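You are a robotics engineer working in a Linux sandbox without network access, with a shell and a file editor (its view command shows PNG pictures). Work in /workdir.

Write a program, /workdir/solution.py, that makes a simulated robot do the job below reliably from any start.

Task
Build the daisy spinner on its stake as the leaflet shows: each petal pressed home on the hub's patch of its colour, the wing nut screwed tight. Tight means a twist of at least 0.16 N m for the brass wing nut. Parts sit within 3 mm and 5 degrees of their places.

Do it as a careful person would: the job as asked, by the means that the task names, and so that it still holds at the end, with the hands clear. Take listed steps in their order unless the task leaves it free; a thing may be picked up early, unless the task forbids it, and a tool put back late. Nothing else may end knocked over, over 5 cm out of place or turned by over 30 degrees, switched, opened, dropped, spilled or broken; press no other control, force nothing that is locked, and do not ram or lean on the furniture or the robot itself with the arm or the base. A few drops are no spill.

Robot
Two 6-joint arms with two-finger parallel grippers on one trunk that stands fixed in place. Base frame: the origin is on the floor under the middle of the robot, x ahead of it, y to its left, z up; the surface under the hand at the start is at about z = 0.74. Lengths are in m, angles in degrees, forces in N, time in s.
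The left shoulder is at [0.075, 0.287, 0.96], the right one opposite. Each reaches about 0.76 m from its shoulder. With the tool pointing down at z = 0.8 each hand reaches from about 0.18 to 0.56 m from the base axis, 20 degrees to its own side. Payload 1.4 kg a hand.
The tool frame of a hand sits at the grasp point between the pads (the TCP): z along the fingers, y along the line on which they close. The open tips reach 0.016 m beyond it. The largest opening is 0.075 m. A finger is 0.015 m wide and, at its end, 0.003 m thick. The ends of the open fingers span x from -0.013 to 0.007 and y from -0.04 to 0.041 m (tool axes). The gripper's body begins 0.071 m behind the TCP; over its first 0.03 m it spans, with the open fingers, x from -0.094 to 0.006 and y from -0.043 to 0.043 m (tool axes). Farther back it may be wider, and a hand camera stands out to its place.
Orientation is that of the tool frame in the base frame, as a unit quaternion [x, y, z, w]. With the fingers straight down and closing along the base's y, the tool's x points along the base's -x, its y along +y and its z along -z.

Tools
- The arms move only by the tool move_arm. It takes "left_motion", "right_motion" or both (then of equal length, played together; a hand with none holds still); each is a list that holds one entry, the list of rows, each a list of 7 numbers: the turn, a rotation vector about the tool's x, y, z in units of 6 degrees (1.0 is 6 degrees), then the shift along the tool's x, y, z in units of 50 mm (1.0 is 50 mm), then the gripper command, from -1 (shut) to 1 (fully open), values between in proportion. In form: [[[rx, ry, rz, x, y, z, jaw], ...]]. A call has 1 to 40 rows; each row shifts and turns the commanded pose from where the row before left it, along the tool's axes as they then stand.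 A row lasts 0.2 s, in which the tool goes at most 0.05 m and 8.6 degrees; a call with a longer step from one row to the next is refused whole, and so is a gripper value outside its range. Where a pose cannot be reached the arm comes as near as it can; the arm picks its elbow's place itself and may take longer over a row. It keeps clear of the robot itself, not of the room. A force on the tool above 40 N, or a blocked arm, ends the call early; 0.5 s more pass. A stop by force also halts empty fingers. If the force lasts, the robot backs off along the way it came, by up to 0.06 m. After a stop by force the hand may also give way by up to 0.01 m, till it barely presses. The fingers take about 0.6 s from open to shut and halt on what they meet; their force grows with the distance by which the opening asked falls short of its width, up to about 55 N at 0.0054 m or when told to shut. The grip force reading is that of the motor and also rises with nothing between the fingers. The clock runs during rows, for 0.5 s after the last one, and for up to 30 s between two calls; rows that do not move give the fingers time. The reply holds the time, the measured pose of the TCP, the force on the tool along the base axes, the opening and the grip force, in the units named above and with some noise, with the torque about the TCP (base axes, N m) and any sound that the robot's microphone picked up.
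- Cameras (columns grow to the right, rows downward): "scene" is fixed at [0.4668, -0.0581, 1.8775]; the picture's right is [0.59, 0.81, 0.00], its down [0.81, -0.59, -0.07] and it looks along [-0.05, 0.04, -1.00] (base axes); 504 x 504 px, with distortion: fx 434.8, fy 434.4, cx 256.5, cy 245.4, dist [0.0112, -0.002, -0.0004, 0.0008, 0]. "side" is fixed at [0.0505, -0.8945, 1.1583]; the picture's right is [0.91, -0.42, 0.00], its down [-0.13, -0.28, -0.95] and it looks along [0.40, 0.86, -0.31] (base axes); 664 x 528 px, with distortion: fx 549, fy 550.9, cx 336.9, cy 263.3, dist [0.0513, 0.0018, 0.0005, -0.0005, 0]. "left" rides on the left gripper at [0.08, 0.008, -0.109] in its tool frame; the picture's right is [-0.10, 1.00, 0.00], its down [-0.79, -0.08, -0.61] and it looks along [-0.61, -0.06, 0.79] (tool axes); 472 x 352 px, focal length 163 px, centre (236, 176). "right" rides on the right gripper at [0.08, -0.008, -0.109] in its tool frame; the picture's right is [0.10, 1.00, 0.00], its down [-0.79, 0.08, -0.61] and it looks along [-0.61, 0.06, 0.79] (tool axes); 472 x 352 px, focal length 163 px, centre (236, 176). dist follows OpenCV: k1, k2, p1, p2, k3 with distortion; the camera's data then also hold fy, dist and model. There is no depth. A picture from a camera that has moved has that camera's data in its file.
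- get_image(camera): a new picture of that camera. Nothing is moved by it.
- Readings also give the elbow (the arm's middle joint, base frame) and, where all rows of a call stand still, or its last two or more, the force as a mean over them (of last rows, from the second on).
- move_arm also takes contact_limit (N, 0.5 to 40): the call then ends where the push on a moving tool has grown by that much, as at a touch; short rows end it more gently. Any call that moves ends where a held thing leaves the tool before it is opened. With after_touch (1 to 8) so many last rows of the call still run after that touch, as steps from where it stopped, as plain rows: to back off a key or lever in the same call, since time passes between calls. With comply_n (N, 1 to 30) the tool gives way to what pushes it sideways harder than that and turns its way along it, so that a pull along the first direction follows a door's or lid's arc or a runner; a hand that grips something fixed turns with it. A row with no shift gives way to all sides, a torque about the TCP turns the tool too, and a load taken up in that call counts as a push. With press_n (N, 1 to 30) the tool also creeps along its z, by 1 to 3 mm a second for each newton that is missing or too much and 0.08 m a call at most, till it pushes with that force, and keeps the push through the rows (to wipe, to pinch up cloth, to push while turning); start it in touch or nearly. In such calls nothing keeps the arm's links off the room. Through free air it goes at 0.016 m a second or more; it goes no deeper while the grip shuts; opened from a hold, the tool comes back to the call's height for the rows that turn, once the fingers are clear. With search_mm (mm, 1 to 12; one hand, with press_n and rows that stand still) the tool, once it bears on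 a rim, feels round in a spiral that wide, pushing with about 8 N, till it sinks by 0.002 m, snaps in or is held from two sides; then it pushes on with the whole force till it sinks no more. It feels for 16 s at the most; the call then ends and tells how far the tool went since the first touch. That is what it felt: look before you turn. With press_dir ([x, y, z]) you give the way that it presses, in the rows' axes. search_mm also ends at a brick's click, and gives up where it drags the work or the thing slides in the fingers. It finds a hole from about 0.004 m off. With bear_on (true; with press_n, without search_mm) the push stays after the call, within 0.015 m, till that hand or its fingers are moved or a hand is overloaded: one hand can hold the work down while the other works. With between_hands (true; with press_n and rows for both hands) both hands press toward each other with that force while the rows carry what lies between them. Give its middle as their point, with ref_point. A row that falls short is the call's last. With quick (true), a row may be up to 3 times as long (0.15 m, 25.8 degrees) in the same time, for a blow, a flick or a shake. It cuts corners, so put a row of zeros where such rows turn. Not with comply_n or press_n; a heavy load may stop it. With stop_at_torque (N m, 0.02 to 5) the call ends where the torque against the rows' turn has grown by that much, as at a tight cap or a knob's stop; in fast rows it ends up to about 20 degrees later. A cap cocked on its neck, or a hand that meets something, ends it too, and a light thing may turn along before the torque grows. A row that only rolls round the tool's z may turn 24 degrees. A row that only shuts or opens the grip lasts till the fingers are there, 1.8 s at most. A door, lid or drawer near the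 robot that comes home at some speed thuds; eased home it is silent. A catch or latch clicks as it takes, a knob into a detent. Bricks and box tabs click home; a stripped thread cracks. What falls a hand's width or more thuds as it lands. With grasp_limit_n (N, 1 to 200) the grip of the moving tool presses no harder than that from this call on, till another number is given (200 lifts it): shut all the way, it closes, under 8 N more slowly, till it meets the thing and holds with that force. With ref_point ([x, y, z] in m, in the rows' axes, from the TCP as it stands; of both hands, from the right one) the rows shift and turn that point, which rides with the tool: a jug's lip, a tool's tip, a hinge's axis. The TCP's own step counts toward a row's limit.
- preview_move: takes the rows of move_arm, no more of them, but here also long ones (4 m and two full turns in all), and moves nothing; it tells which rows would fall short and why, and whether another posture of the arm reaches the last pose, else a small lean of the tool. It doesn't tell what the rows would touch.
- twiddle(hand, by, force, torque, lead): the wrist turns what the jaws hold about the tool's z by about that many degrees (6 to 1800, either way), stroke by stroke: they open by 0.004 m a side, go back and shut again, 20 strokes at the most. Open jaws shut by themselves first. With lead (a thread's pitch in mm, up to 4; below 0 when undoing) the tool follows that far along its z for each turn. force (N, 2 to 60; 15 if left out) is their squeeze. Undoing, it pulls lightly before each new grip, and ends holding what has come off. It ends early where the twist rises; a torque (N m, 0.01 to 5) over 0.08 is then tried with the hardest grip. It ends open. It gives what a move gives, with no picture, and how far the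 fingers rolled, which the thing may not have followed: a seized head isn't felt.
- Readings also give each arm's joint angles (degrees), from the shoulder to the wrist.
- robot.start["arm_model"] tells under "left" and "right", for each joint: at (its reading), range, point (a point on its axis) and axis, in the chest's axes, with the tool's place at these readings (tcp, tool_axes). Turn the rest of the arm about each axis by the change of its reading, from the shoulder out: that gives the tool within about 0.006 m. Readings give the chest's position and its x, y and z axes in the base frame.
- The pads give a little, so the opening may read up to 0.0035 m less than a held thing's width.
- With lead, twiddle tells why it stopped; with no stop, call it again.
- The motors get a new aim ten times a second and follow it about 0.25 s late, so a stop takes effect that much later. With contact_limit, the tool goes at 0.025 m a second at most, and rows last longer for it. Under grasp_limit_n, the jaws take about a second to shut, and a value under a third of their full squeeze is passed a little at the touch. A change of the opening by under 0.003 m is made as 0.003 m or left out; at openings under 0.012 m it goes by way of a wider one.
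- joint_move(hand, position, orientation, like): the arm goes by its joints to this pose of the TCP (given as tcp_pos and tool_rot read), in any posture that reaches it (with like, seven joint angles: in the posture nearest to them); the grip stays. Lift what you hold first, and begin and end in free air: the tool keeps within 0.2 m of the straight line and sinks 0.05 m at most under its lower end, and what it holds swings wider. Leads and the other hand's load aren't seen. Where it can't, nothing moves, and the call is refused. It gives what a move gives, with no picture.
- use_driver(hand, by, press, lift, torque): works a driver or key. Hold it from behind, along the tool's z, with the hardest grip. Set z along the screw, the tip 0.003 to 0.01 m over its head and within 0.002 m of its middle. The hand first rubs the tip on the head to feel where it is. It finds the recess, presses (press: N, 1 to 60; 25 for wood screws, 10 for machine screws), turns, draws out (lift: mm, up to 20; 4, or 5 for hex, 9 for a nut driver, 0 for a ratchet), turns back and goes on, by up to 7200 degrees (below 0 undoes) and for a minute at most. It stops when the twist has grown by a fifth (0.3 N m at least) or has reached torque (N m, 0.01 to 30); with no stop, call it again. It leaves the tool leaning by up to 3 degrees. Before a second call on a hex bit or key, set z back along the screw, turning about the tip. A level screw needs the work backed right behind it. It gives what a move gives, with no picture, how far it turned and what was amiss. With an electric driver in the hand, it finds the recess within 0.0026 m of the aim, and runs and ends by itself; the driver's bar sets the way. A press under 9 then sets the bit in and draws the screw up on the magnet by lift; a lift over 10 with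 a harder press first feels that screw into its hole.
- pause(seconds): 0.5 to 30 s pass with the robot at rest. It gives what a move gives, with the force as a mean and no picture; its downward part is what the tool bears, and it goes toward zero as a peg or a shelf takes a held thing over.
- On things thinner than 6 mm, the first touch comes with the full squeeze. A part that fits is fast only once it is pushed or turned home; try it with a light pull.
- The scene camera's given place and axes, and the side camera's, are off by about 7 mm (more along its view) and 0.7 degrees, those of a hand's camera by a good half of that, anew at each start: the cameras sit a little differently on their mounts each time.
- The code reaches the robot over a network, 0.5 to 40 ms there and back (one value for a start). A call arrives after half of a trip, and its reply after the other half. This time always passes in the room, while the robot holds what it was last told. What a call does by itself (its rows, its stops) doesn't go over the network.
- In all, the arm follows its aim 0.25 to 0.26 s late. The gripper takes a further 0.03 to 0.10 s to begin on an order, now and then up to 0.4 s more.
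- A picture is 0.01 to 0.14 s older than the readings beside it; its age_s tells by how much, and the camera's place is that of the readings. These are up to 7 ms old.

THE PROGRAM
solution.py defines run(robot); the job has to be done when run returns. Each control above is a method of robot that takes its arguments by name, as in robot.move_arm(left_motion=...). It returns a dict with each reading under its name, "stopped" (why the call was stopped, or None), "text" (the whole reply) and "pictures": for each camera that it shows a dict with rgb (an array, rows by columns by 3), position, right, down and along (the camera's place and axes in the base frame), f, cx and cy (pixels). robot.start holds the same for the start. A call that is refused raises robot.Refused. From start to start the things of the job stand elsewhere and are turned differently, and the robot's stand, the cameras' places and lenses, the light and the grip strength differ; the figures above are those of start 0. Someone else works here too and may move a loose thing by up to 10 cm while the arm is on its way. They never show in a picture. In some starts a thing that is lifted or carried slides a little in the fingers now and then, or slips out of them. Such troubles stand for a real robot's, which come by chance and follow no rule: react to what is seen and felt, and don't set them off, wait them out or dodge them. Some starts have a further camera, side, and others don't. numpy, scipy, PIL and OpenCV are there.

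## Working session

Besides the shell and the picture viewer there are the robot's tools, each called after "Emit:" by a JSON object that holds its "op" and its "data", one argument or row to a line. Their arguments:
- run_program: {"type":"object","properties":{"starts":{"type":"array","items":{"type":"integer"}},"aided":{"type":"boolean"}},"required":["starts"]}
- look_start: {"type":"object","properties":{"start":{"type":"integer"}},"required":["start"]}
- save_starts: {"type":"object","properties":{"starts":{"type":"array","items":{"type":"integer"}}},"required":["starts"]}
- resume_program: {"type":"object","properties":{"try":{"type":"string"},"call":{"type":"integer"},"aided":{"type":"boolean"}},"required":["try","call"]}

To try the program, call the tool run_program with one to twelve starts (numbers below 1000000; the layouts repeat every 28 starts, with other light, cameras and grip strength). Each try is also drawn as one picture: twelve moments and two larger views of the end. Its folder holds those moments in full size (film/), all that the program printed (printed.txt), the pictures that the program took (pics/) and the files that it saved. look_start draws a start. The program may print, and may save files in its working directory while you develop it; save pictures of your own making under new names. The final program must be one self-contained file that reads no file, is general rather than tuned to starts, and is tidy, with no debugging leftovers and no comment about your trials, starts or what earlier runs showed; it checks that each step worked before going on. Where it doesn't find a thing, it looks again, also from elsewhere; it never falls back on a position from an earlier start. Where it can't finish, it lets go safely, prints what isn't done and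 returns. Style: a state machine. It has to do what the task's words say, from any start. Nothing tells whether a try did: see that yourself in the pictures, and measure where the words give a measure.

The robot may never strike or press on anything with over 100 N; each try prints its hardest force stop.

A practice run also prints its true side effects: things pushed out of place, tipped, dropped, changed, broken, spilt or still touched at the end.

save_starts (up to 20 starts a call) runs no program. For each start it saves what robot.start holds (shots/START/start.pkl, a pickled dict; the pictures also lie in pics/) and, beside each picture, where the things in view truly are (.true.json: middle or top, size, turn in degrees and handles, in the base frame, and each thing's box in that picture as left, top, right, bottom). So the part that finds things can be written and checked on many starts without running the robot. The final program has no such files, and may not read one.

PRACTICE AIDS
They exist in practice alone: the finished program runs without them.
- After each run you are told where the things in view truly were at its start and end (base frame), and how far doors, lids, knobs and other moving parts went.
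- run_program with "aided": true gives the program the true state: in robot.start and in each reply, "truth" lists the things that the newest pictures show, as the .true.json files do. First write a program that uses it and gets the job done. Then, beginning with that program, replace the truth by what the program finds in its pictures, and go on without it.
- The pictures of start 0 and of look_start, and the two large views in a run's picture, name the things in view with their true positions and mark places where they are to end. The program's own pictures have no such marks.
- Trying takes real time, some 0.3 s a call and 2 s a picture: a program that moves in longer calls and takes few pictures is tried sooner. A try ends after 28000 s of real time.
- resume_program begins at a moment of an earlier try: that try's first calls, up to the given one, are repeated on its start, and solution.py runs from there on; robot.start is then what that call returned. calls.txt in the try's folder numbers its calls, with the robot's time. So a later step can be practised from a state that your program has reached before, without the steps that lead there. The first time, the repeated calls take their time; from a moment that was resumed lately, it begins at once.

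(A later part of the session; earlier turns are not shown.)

```bash
cd /workdir && ls -la . src dev && wc -l src/*.py
```

```text
.:
total 48
drwxr-xr-x  9 agent agent 4096 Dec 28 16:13 .
drwxr-xr-x 22 root  root  4096 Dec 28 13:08 ..
drwxr-xr-x  2 agent agent 4096 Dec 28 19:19 dev
drwxr-xr-x  2 agent agent 4096 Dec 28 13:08 pics
drwxr-xr-x 67 agent agent 4096 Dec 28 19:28 runs
drwxr-xr-x 42 agent agent 4096 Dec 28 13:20 shots
-rw-r--r--  1 agent agent  874 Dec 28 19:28 solution.py
drwxr-xr-x  2 agent agent 4096 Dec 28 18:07 src
drwxr-xr-x  3 agent agent 4096 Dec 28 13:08 start0
drwxr-xr-x  2 agent agent 4096 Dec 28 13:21 view

dev:
total 684
drwxr-xr-x 2 agent agent  4096 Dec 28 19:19 .
drwxr-xr-x 9 agent agent  4096 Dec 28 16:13 ..
-rw-r--r-- 1 agent agent  9624 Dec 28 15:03 ba.py
-rwxr-xr-x 1 agent agent   284 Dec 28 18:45 build.sh
-rw-r--r-- 1 agent agent  2232 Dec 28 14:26 c1.py
-rw-r--r-- 1 agent agent  2202 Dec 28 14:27 c2.py
-rw-r--r-- 1 agent agent  1807 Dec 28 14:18 calerr.py
-rw-r--r-- 1 agent agent   414 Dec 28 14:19 calerr2.py
-rw-r--r-- 1 agent agent  2772 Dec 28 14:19 calerr3.py
-rw-r--r-- 1 agent agent  2838 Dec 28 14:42 calfinger.py
-rw-r--r-- 1 agent agent  1322 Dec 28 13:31 calhub.py
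-rw-r--r-- 1 agent agent  3190 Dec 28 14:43 calnut.py
-rw-r--r-- 1 agent agent  3116 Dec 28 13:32 calpetal.py
-rw-r--r-- 1 agent agent 21901 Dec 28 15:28 ck_centre.pkl
-rw-r--r-- 1 agent agent 21524 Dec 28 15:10 ck_hub.pkl
-rw-r--r-- 1 agent agent 25284 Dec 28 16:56 ck_nut10.pkl
-rw-r--r-- 1 agent agent 25272 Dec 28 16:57 ck_nut11.pkl
-rw-r--r-- 1 agent agent 24693 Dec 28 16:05 ck_nutheld.pkl
-rw-r--r-- 1 agent agent 25430 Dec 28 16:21 ck_nutnear.pkl
-rw-r--r-- 1 agent agent 25105 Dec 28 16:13 ck_nuton.pkl
-rw-r--r-- 1 agent agent 25076 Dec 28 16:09 ck_nutover.pkl
-rw-r--r-- 1 agent agent 25428 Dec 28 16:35 ck_nutstop.pkl
-rw-r--r-- 1 agent agent 21734 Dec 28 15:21 ck_over_orange.pkl
-rw-r--r-- 1 agent agent 21564 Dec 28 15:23 ck_p1.pkl
-rw-r--r-- 1 agent agent  2208 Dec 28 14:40 colstat.py
-rw-r--r-- 1 agent agent   550 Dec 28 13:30 crops.py
-rw-r--r-- 1 agent agent  1812 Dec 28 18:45 d.py
-rwxr-xr-x 1 agent agent   191 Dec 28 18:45 dev.sh
-rw-r--r-- 1 agent agent   614 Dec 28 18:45 ed.py
-rw-r--r-- 1 agent agent 42171 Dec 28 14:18 err.pkl
-rw-r--r-- 1 agent agent   679 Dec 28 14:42 finger.pkl
-rw-r--r-- 1 agent agent  7039 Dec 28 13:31 fit0.py
-rw-r--r-- 1 agent agent  1243 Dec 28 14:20 fric.py
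-rw-r--r-- 1 agent agent  2339 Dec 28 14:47 h.py
-rw-r--r-- 1 agent agent  1338 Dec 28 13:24 kin0.py
-rwxr-xr-x 1 agent agent   356 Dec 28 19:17 lg.sh
-rw-r--r-- 1 agent agent  3333 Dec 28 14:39 lib.py
-rw-r--r-- 1 agent agent   767 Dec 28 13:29 mont.py
-rw-r--r-- 1 agent agent  2469 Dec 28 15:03 par.pkl
-rw-r--r-- 1 agent agent  2455 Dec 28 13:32 petal.pkl
-rw-r--r-- 1 agent agent 10601 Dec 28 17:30 ph.py
-rw-r--r-- 1 agent agent  1285 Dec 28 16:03 ph2.py
-rw-r--r-- 1 agent agent  1710 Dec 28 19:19 pic.py
-rw-r--r-- 1 agent agent  3715 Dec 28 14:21 probe.py
-rw-r--r-- 1 agent agent  5155 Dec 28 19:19 r.py
-rw-r--r-- 1 agent agent   216 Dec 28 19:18 sh.py
-rw-r--r-- 1 agent agent  2142 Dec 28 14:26 shapes.py
-rw-r--r-- 1 agent agent   684 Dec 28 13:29 showlog.py
-rw-r--r-- 1 agent agent   924 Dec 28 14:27 stake.pkl
-rw-r--r-- 1 agent agent   867 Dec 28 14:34 stiff.py
-rw-r--r-- 1 agent agent   715 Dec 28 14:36 stiff2.py
-rw-r--r-- 1 agent agent   762 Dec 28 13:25 t1.py
-rw-r--r-- 1 agent agent   990 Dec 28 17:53 t10.py
-rw-r--r-- 1 agent agent   742 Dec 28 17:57 t11.py
-rw-r--r-- 1 agent agent   707 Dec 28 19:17 t12.py
-rw-r--r-- 1 agent agent  1143 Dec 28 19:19 t13.py
-rw-r--r-- 1 agent agent   714 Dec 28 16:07 t2.py
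-rw-r--r-- 1 agent agent   596 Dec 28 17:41 t3.py
-rw-r--r-- 1 agent agent   741 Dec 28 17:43 t4.py
-rw-r--r-- 1 agent agent  1219 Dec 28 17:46 t5.py
-rw-r--r-- 1 agent agent  1941 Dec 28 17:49 t6.py
-rw-r--r-- 1 agent agent   699 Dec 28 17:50 t7.py
-rw-r--r-- 1 agent agent   225 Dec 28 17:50 t8.py
-rw-r--r-- 1 agent agent   840 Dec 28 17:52 t9.py
-rw-r--r-- 1 agent agent   426 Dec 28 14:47 t_mount.py
-rw-r--r-- 1 agent agent  2021 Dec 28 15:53 t_plan.py
-rw-r--r-- 1 agent agent  1324 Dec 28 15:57 t_plan2.py
-rw-r--r-- 1 agent agent  1292 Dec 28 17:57 t_plan3.py
-rw-r--r-- 1 agent agent  1927 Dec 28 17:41 t_see.py
-rw-r--r-- 1 agent agent  2324 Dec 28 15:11 test_hub.py
-rw-r--r-- 1 agent agent   437 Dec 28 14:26 th1.pkl
-rw-r--r-- 1 agent agent 85623 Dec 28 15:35 truths.pkl
-rw-r--r-- 1 agent agent   608 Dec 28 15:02 vk.py

src:
total 148
drwxr-xr-x 2 agent agent  4096 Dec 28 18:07 .
drwxr-xr-x 9 agent agent  4096 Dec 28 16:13 ..
-rw-r--r-- 1 agent agent  2042 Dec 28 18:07 a_geom.py
-rw-r--r-- 1 agent agent  2810 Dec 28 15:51 b_kin.py
-rw-r--r-- 1 agent agent  6767 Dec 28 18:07 c_shape.py
-rw-r--r-- 1 agent agent  5603 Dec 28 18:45 d_things.py
-rw-r--r-- 1 agent agent 13733 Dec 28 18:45 e_vision.py
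-rw-r--r-- 1 agent agent  9521 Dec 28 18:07 f_arm.py
-rw-r--r-- 1 agent agent 22087 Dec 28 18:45 g_plan.py
-rw-r--r-- 1 agent agent 11149 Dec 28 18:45 h_scene.py
-rw-r--r-- 1 agent agent  5774 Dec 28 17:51 i_body.py
-rw-r--r-- 1 agent agent  5214 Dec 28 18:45 j_spinner.py
-rw-r--r-- 1 agent agent  7001 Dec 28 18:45 k_hands.py
-rw-r--r-- 1 agent agent 13618 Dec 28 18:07 l_build.py
-rw-r--r-- 1 agent agent 11752 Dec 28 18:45 m_job.py
    96 src/a_geom.py
    66 src/b_kin.py
   129 src/c_shape.py
   123 src/d_things.py
   254 src/e_vision.py
   195 src/f_arm.py
   415 src/g_plan.py
   205 src/h_scene.py
   119 src/i_body.py
   112 src/j_spinner.py
   140 src/k_hands.py
   281 src/l_build.py
   287 src/m_job.py
  2422 total
```

```bash
cd /workdir && cat src/a_geom.py src/b_kin.py src/c_shape.py src/d_things.py
```

```text
import functools
import math
from dataclasses import dataclass, replace

import cv2
import numpy as np
from scipy import ndimage
from scipy.spatial.transform import Rotation

# ---------------------------------------------------------------- geometry

MM = 0.001
DEG = math.pi / 180
X, Y, Z = np.eye(3)


def unit(v):
    v = np.asarray(v, float)
    return v / (np.linalg.norm(v, axis=-1, keepdims=True) + 1e-12)


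def rot(vector):
    return cv2.Rodrigues(np.asarray(vector, float))[0]


def rotvec(R):
    return Rotation.from_matrix(R).as_rotvec()


def wrap(angle):
    return (angle + math.pi) % (2 * math.pi) - math.pi


def pose(R=None, p=(0, 0, 0)):
    T = np.eye(4)
    if R is not None:
        T[:3, :3] = R
    T[:3, 3] = p
    return T


def shift(x=0.0, y=0.0, z=0.0):
    return pose(None, (x, y, z))


def turn(axis, angle):
    return pose(rot(np.asarray(axis, float) * angle))


def inv(T):
    return pose(T[:3, :3].T, -T[:3, :3].T @ T[:3, 3])


def apply(T, points):
    return np.asarray(points, float) @ T[:3, :3].T + T[:3, 3]


def twist(T):
    """A small pose as six numbers: rotation vector, then shift."""
    return np.r_[rotvec(T[:3, :3]), T[:3, 3]]


def untwist(v):
    return pose(rot(v[:3]), v[3:])


def between(A, B, s):
    R = A[:3, :3] @ rot(s * rotvec(A[:3, :3].T @ B[:3, :3]))
    return pose(R, (1 - s) * A[:3, 3] + s * B[:3, 3])


def gap(A, B):
    """Distance and angle between two poses."""
    return (float(np.linalg.norm(A[:3, 3] - B[:3, 3])),
            float(np.linalg.norm(rotvec(A[:3, :3].T @ B[:3, :3]))))


def angle_between(a, b):
    return math.acos(float(np.clip(unit(a) @ unit(b), -1, 1)))


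def heading(v):
    return math.atan2(v[1], v[0])


def frame(z, x, p=(0, 0, 0)):
    """The pose at p with this z axis and its x axis as near to x as can be."""
    z = unit(z)
    x = unit(np.asarray(x, float) - z * (z @ x))
    return pose(np.column_stack([x, np.cross(z, x), z]), p)


def cross_matrix(v):
    return np.array([[0, -v[2], v[1]], [v[2], 0, -v[0]], [-v[1], v[0], 0]])


# -------------------------------------------------------------- kinematics
# Joints here: turret, shoulder, elbow, wrist pitch, wrist swing, roll; all
# zero with the upper arm upright and the forearm and tool pointing ahead.

SIDES = {'left': 1, 'right': -1}
TURRET = np.array([0.06, 0.3, 0.96])
SHOULDER_OUT, UPPER_ARM, FOREARM, WRIST = 0.02, 0.264, (0.245, 0.06), 0.074
WRIST_TO_TCP = np.array([0.044, 0.0, 0.1663])
TOOL_AT_ZERO = np.array([[0.0, 0, 1], [0, 1, 0], [-1, 0, 0]])
LOW = np.radians([-145, -85, -66, -85, -80, -115])
HIGH = np.radians([145, 115, 82, 85, 80, 115])


def links(side, q):
    """Each joint's place and axis, and the tool's pose."""
    R = rot(Z * q[0])
    places = [TURRET * (1, SIDES[side], 1)]
    axes = [Z, R[:, 1], R[:, 1], R[:, 1]]
    places.append(places[-1] + R[:, 0] * SHOULDER_OUT)
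    for angle, link in zip(q[1:4], ((0, 0, UPPER_ARM), (FOREARM[0], 0, FOREARM[1]), (WRIST, 0, 0))):
        R = R @ rot(Y * angle)
        places.append(places[-1] + R @ link)
    axes.append(R[:, 2])
    R = R @ rot(Z * q[4])
    axes.append(R[:, 0])
    places.append(places[-1])
    R = R @ rot(X * q[5]) @ TOOL_AT_ZERO
    return np.array(places), np.array(axes), pose(R, places[-1] + R @ WRIST_TO_TCP)


def forward(side, q):
    return links(side, q)[2]


def inverse(side, T):
    """The joints for one or many tool poses; not numbers where a pose is beyond the arm's length."""
    w = T[..., :3, 3] - T[..., :3, :3] @ WRIST_TO_TCP - TURRET * (1, SIDES[side], 1)
    turret = np.arctan2(w[..., 1], w[..., 0])
    M = T[..., :3, :3] @ TOOL_AT_ZERO.T
    c, s = np.cos(turret)[..., None], np.sin(turret)[..., None]
    ahead, aside = c * M[..., 0, :] + s * M[..., 1, :], c * M[..., 1, :] - s * M[..., 0, :]
    swing = np.arcsin(np.clip(aside[..., 0], -1, 1))
    pitch = np.arctan2(-M[..., 2, 0], ahead[..., 0])
    roll = np.arctan2(-aside[..., 2], aside[..., 1])
    out = np.hypot(w[..., 0], w[..., 1]) - SHOULDER_OUT - WRIST * np.cos(pitch)
    up = w[..., 2] + WRIST * np.sin(pitch)
    fore = math.hypot(*FOREARM)
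    c = (out * out + up * up - UPPER_ARM ** 2 - fore ** 2) / (2 * UPPER_ARM * fore)
    bend = np.arccos(np.where(abs(c) <= 1, c, np.nan))
    shoulder = np.arctan2(out, up) - np.arctan2(fore * np.sin(bend), UPPER_ARM + fore * c)
    elbow = bend - math.atan2(*FOREARM)
    return np.stack([turret, shoulder, elbow, wrap(pitch - shoulder - elbow), swing, roll], -1)


def room(q):
    """How far the joints are from their nearest limit."""
    return np.nan_to_num(np.minimum(q - LOW, HIGH - q).min(-1), nan=-1.0)


def jacobian(side, q):
    """Turn and shift of the tool, in its own axes, for a turn of each joint."""
    places, axes, T = links(side, q)
    R = T[:3, :3]
    return np.vstack([(axes @ R).T, (np.cross(axes, T[:3, 3] - places) @ R).T])


# ------------------------------------------------------------------ shapes

def ring(radius, z, sides=24, at=(0, 0)):
    a = np.arange(sides) * 2 * math.pi / sides
    return np.column_stack([at[0] + radius * np.cos(a), at[1] + radius * np.sin(a), np.full(sides, z)])


def rectangle(x0, x1, y0, y1, z):
    return np.array([[x0, y0, z], [x1, y0, z], [x1, y1, z], [x0, y1, z]], float)


class Shape:
    """A thing made of convex pieces (given in mm), with points strung along its edges.

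    A piece's paint names its colour; '' is any colour, and None means that
    its edges are not looked for.
    """

    def __init__(self):
        self.pieces, self.corners, self.lines, self.patches = [], [], [], []

    def loft(self, *sections, paint=None):
        """Pieces between polygons that follow each other."""
        walls = []
        for A, B in zip(sections, sections[1:]):
            both = np.vstack([A, B])
            A2, B2 = np.roll(A, -1, 0), np.roll(B, -1, 0)
            caps = [np.cross(Q - Q.mean(0), np.roll(Q, -1, 0) - Q.mean(0)).sum(0) for Q in (A, B)]
            normals = unit(np.vstack([np.cross(B2 - A, B - A2), caps]))
            middles = np.vstack([(A + B + A2 + B2) / 4, A.mean(0), B.mean(0)])
            normals *= np.sign(np.sum(normals * (middles - both.mean(0)), 1))[:, None]
            self.pieces.append(np.column_stack([normals, (normals @ both.T).max(1) * MM]))
            self.corners.append(both * MM)
            self.patches.append((both * MM, paint))
            walls.append(normals)
        if paint is not None:
            count = len(sections[0])
            faces = [[walls[0][-2]] * count] + walls + [[walls[-1][-1]] * count]
            for k, Q in enumerate(sections):
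                for i in range(count):
                    edges = [(Q[(i + 1) % count], faces[k + 1][i])]
                    edges += [(sections[k - 1][i], faces[k][(i - 1) % count])] if k else []
                    for end, face in edges:
                        self.lines.append((Q[i], end, faces[k][i], face, faces[k][i] + face, paint, False))
        return self

    def box(self, x0, x1, y0, y1, z0, z1, paint=None):
        return self.loft(rectangle(x0, x1, y0, y1, z0), rectangle(x0, x1, y0, y1, z1), paint=paint)

    def drum(self, radius, z0, z1, sides=24, at=(0, 0), paint=None):
        return self.loft(ring(radius, z0, sides, at), ring(radius, z1, sides, at), paint=paint)

    def mark(self, polygon, paint='', normal=Z):
        """The outline of a patch or a hole on a face."""
        self.patches.append((polygon * MM, paint))
        for a, b in zip(polygon, np.roll(polygon, -1, 0)):
            self.lines.append((a, b, normal, normal, (a + b) / 2 - polygon.mean(0), paint, True))
        return self

    def add(self, other, T):
        """All of another shape, at a pose."""
        R, p = T[:3, :3], T[:3, 3]
        for planes in other.pieces:
            self.pieces.append(np.column_stack([planes[:, :3] @ R.T, planes[:, 3] + planes[:, :3] @ R.T @ p]))
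        self.corners += [apply(T, corners) for corners in other.corners]
        self.patches += [(apply(T, corners), paint) for corners, paint in other.patches]
        self.lines += [(R @ a + p / MM, R @ b + p / MM, R @ n1, R @ n2, R @ out, *rest) for a, b, n1, n2, out, *rest in other.lines]
        return self

    def done(self, spacing=1.5):
        self.planes = np.vstack(self.pieces)
        self.starts = np.cumsum([0] + [len(p) for p in self.pieces[:-1]])
        self.hull = np.vstack(self.corners)
        self.middle = (self.hull.min(0) + self.hull.max(0)) / 2
        self.colours = sorted({paint for _, paint in self.patches if paint})
        self.radius = np.linalg.norm(self.hull - self.middle, axis=1).max()
        if self.lines:
            a, b, *rest = (np.array(column) for column in zip(*self.lines))
            counts = np.maximum(1, np.round(np.linalg.norm(b - a, axis=1) / spacing)).astype(int)
            line = np.repeat(np.arange(len(a)), counts)
            part = np.concatenate([(np.arange(k) + 0.5) / k for k in counts])[:, None]
            self.points, self.along = (a[line] + (b - a)[line] * part) * MM, unit(b - a)[line]
            self.n1, self.n2, self.outward, self.paints, self.marked = (column[line] for column in rest)
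            self.creased = np.sum(self.n1 * self.n2, 1) < 0.6
        return self

    def cloud(self, spacing):
        """Points spread over the shape's pieces, this many mm apart at the most."""
        points = []
        for corners in self.corners:
            A, B = np.split(corners, 2)
            for s in np.linspace(0, 1, 2 + int(np.linalg.norm(A - B, axis=1).max() / MM / spacing)):
                section = A + s * (B - A)
                for polygon in [section] + [section / 2 + section.mean(0) / 2] * (s in (0, 1)):
                    for a, b in zip(polygon, np.roll(polygon, -1, 0)):
                        points.append(np.linspace(a, b, 1 + int(np.linalg.norm(a - b) / MM / spacing), endpoint=False))
        points = np.vstack(points)
        return points[np.unique(np.round(points / (0.5 * spacing * MM)), axis=0, return_index=True)[1]]

    def distance(self, points):
        """How far points lie outside of the shape at least (below 0: inside)."""
        beyond = points @ self.planes[:, :3].T - self.planes[:, 3]
        return np.maximum.reduceat(beyond, self.starts, axis=1).min(1)

    def hides(self, eye, points, grown=-0.05 * MM, skin=0.4 * MM):
        """Which points the shape hides from the eye."""
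        rays = points - eye
        length = np.linalg.norm(rays, axis=1)
        rays /= length[:, None]
        hidden = np.zeros(len(points), bool)
        near = np.linalg.norm(np.cross(rays, self.middle - eye), axis=1) < self.radius + grown
        if near.any():
            slope = (rays[near] @ self.planes[:, :3].T).astype(np.float32) + np.float32(1e-12)
            at = (self.planes[:, 3] + grown - self.planes[:, :3] @ eye).astype(np.float32) / slope
            enter = np.maximum.reduceat(np.where(slope < 0, at, 0), self.starts, axis=1)
            leave = np.minimum.reduceat(np.where(slope > 0, at, 9), self.starts, axis=1)
            hidden[near] = ((enter < leave) & (enter < length[near, None] - skin)).any(1)
        return hidden

    def edges_seen(self, eye):
        """The edge points that show from the eye, and which of them bound a colour."""
        view = unit(eye - self.points)
        f1, f2 = np.sum(view * self.n1, 1), np.sum(view * self.n2, 1)
        outline = (f1 > 0) != (f2 > 0)
        k = np.flatnonzero(outline | ((f1 > 0.15) & (f2 > 0.15) & (self.creased | self.marked)))
        k = k[~self.hides(eye, self.points[k])]
        return k, (outline | self.marked)[k] & (self.paints[k] != '')


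# ---------------------------------------------------------------- the parts

TABLE = 0.74
PATCHES = {'red': 0, 'orange': 60, 'yellow': 120, 'green': 180, 'blue': 240, 'purple': 300}
TIP = 0.016


def finger_sections(side, opening):
    levels = ((16, -4.6, 0, 2.65), (3, -17, 0.1, 4.95), (-10.8, -29.4, 0.9, 7.5),
              (-36, -51.5, 2.3, 18), (-49, -75, 1.8, 23.3), (-65, -92, 2, 24.5))
    half = opening / MM / 2
    return [rectangle(back, 6, side * (half + inner), side * (half + outer), z) for z, back, inner, outer in levels]


def fingers_shape(opening):
    """The fingers in the tool's frame, with the edges that show against the room."""
    shape = Shape()
    for side in (-1, 1):
        shape.loft(*finger_sections(side, opening), paint='dark')
    shape.lines = [line for line in shape.lines if all(end[2] > (-50 if end[0] > 0 else -37) for end in line[:2])]
    shape.done(2)
    shape.creased[:] = False
    return shape


def palm_shape(opening):
    """The hand without its fingers: rail, wrist and camera."""
    half = max(45, opening / MM / 2 + 26)
    shape = Shape().box(-95, 8, -half, half, -76, -62).box(-95, 8, -46, 46, -101, -76).drum(36, -200, -101, 8, (-44, 0))
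    return shape.box(-15, 80, -14, 14, -133, -121).box(84, 110, -24, 24, -144, -110).done()


def robot_shape():
    """The robot's platform and trunk, in the base frame."""
    return Shape().box(-200, 155, -480, 480, 870, 900).box(-200, 75, -75, 75, 900, 1600).done()


def leaflet_shape():
    """The origin is on the table under the middle of its lower edge, and it leans back along x."""
    def level(x0, x1, z):
        return rectangle(x0, x1, -210, 210, z)

    shape = Shape().loft(level(0, 3, 2), level(150, 153, 265), paint='paper')
    return shape.loft(level(6, 193, 0), level(156, 193, 260)).done(8)


def cradle_shape():
    """The origin is on the table under the axle's place, and the stake's shaft lies along -x."""
    shape = Shape().box(-39.6, 39.6, -44.5, 44.5, 0, 5.3, 'pine').box(17, 28.1, -16.1, 16.1, 5.3, 18.8, '')
    shape.box(-170, -130.9, -29.6, 29.6, 0, 5.3, 'pine')
    for side in (-1, 1):
        shape.box(-29.1, 28.1, side * 16.1, side * 27.5, 5.3, 18.8, '')
        shape.box(-170, -130.9, side * 7.9, side * 17.6, 5.3, 17.1, '')
    return shape.done(2.5)


def stake_shape(shape):
    """Adds the stake to a shape. The origin is on the table under the axle, and the shaft lies along -x."""
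    def upright(x, half, z0, z1):
        return np.array([[x, -half, z0], [x, half, z0], [x, half, z1], [x, -half, z1]], float)

    shape.box(-25, 14.6, -14.7, 14.7, 6, 25, 'green')
    shape.loft(upright(-25, 6.8, 6.6, 19.4), upright(-228, 6.8, 6.6, 19.4), upright(-252, 0.5, 12.7, 13.7), paint='green')
    return shape.drum(9, 32.5, 37.8, paint='').drum(3.9, 25, 76, 12, paint='').drum(2.2, 76, 88.8, 12, paint='').done(2)


def rack_shape():
    """The origin is under its middle, and petals on it point along x."""
    shape = Shape().box(-60, 60, -90, 90, 0, 7.3, 'wood')
    for y in (-62, 0, 62):
        shape.box(-51.8, 29.8, y - 3.7, y + 3.7, 7.3, 22.3, '')
        for x in (-46.5, -35.5):
            shape.drum(2, 22.3, 29, 6, (x, y))
    return shape.done(4)


def hub_shape():
    """The origin is under its middle, and x points to the red patch."""
    shape = Shape().drum(44.2, 0, 11.8, 48, paint='').drum(12.1, 11.8, 23.8, paint='').mark(ring(4.2, 23.8, 12))
    shape.patches.append((shape.corners[0], 'white'))
    for colour, angle in PATCHES.items():
        R = rot(Z * angle * DEG)
        shape.mark(rectangle(16.6, 42.8, -8, 8, 12) @ R.T, colour)
        for radius in (23.55, 34.6):
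            shape.drum(2.5, 11.8, 19.6, 8, radius * R[:2, 0], paint='')
    return shape.done(2)


def petal_shape(colour):
    """The origin is under the root, between its two holes, and x points along the blade."""
    shape = Shape().box(-11.9, 33, -6.9, 6.9, 0, 11.5, colour)
    for x in (-5.5, 5.5):
        shape.mark(ring(2.87, 11.5, 10, (x, 0)))
    half = [(33.1, 7.4), (48.4, 17), (70.3, 23.55), (90.3, 22), (104.2, 13.1), (109.8, 0.8)]
    blade = np.array(half + [(x, -y) for x, y in half[::-1]])
    faces = [np.column_stack([blade, np.full(len(blade), z)]) @ rot(X * 27.7 * DEG).T + 7.2 * Z for z in (-0.9, 0.9)]
    return shape.loft(*faces, paint=colour).done()


def centre_shape():
    """The origin is under its middle."""
    shape = Shape().loft(ring(28, 0, 40), ring(28, 9.5, 40), ring(16, 14.1, 40), ring(4, 15.8, 40), paint='brown')
    shape.mark(ring(4.15, 15.8, 12)).done()
    shape.creased |= abs(shape.points[:, 2] - 9.5 * MM) < 0.1 * MM
    return shape


def nut_shape():
    """The origin is in the middle of its foot, z is its axis and the wings stand out along x."""
    shape = Shape().drum(8.45, 0, 14, 20, paint='brass')
    wing = np.array([(7.5, 3.1), (15.05, 2.2), (19.9, 8.2), (22.7, 20.2), (18.8, 24.6), (12.7, 21.2), (7.5, 12.2)])
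    for side in (-1, 1):
        shape.loft(*[np.column_stack([side * wing[:, 0], np.full(len(wing), y), wing[:, 1]]) for y in (-1.6, 1.6)],
                   paint='brass')
    return shape.done(1.2)


SHAPES = {'robot': robot_shape(), 'leaflet': leaflet_shape(), 'cradle': cradle_shape(), 'stake': stake_shape(Shape()),
          'stake in its cradle': stake_shape(cradle_shape()), 'first rack': rack_shape(), 'second rack': rack_shape(),
          'hub': hub_shape(), 'centre': centre_shape(), 'nut': nut_shape(), 'rotor': Shape().drum(142, 40, 67, 24).done(),
          'something': Shape().drum(50, 0, 30, 12).done(), **{colour: petal_shape(colour) for colour in PATCHES}}
```

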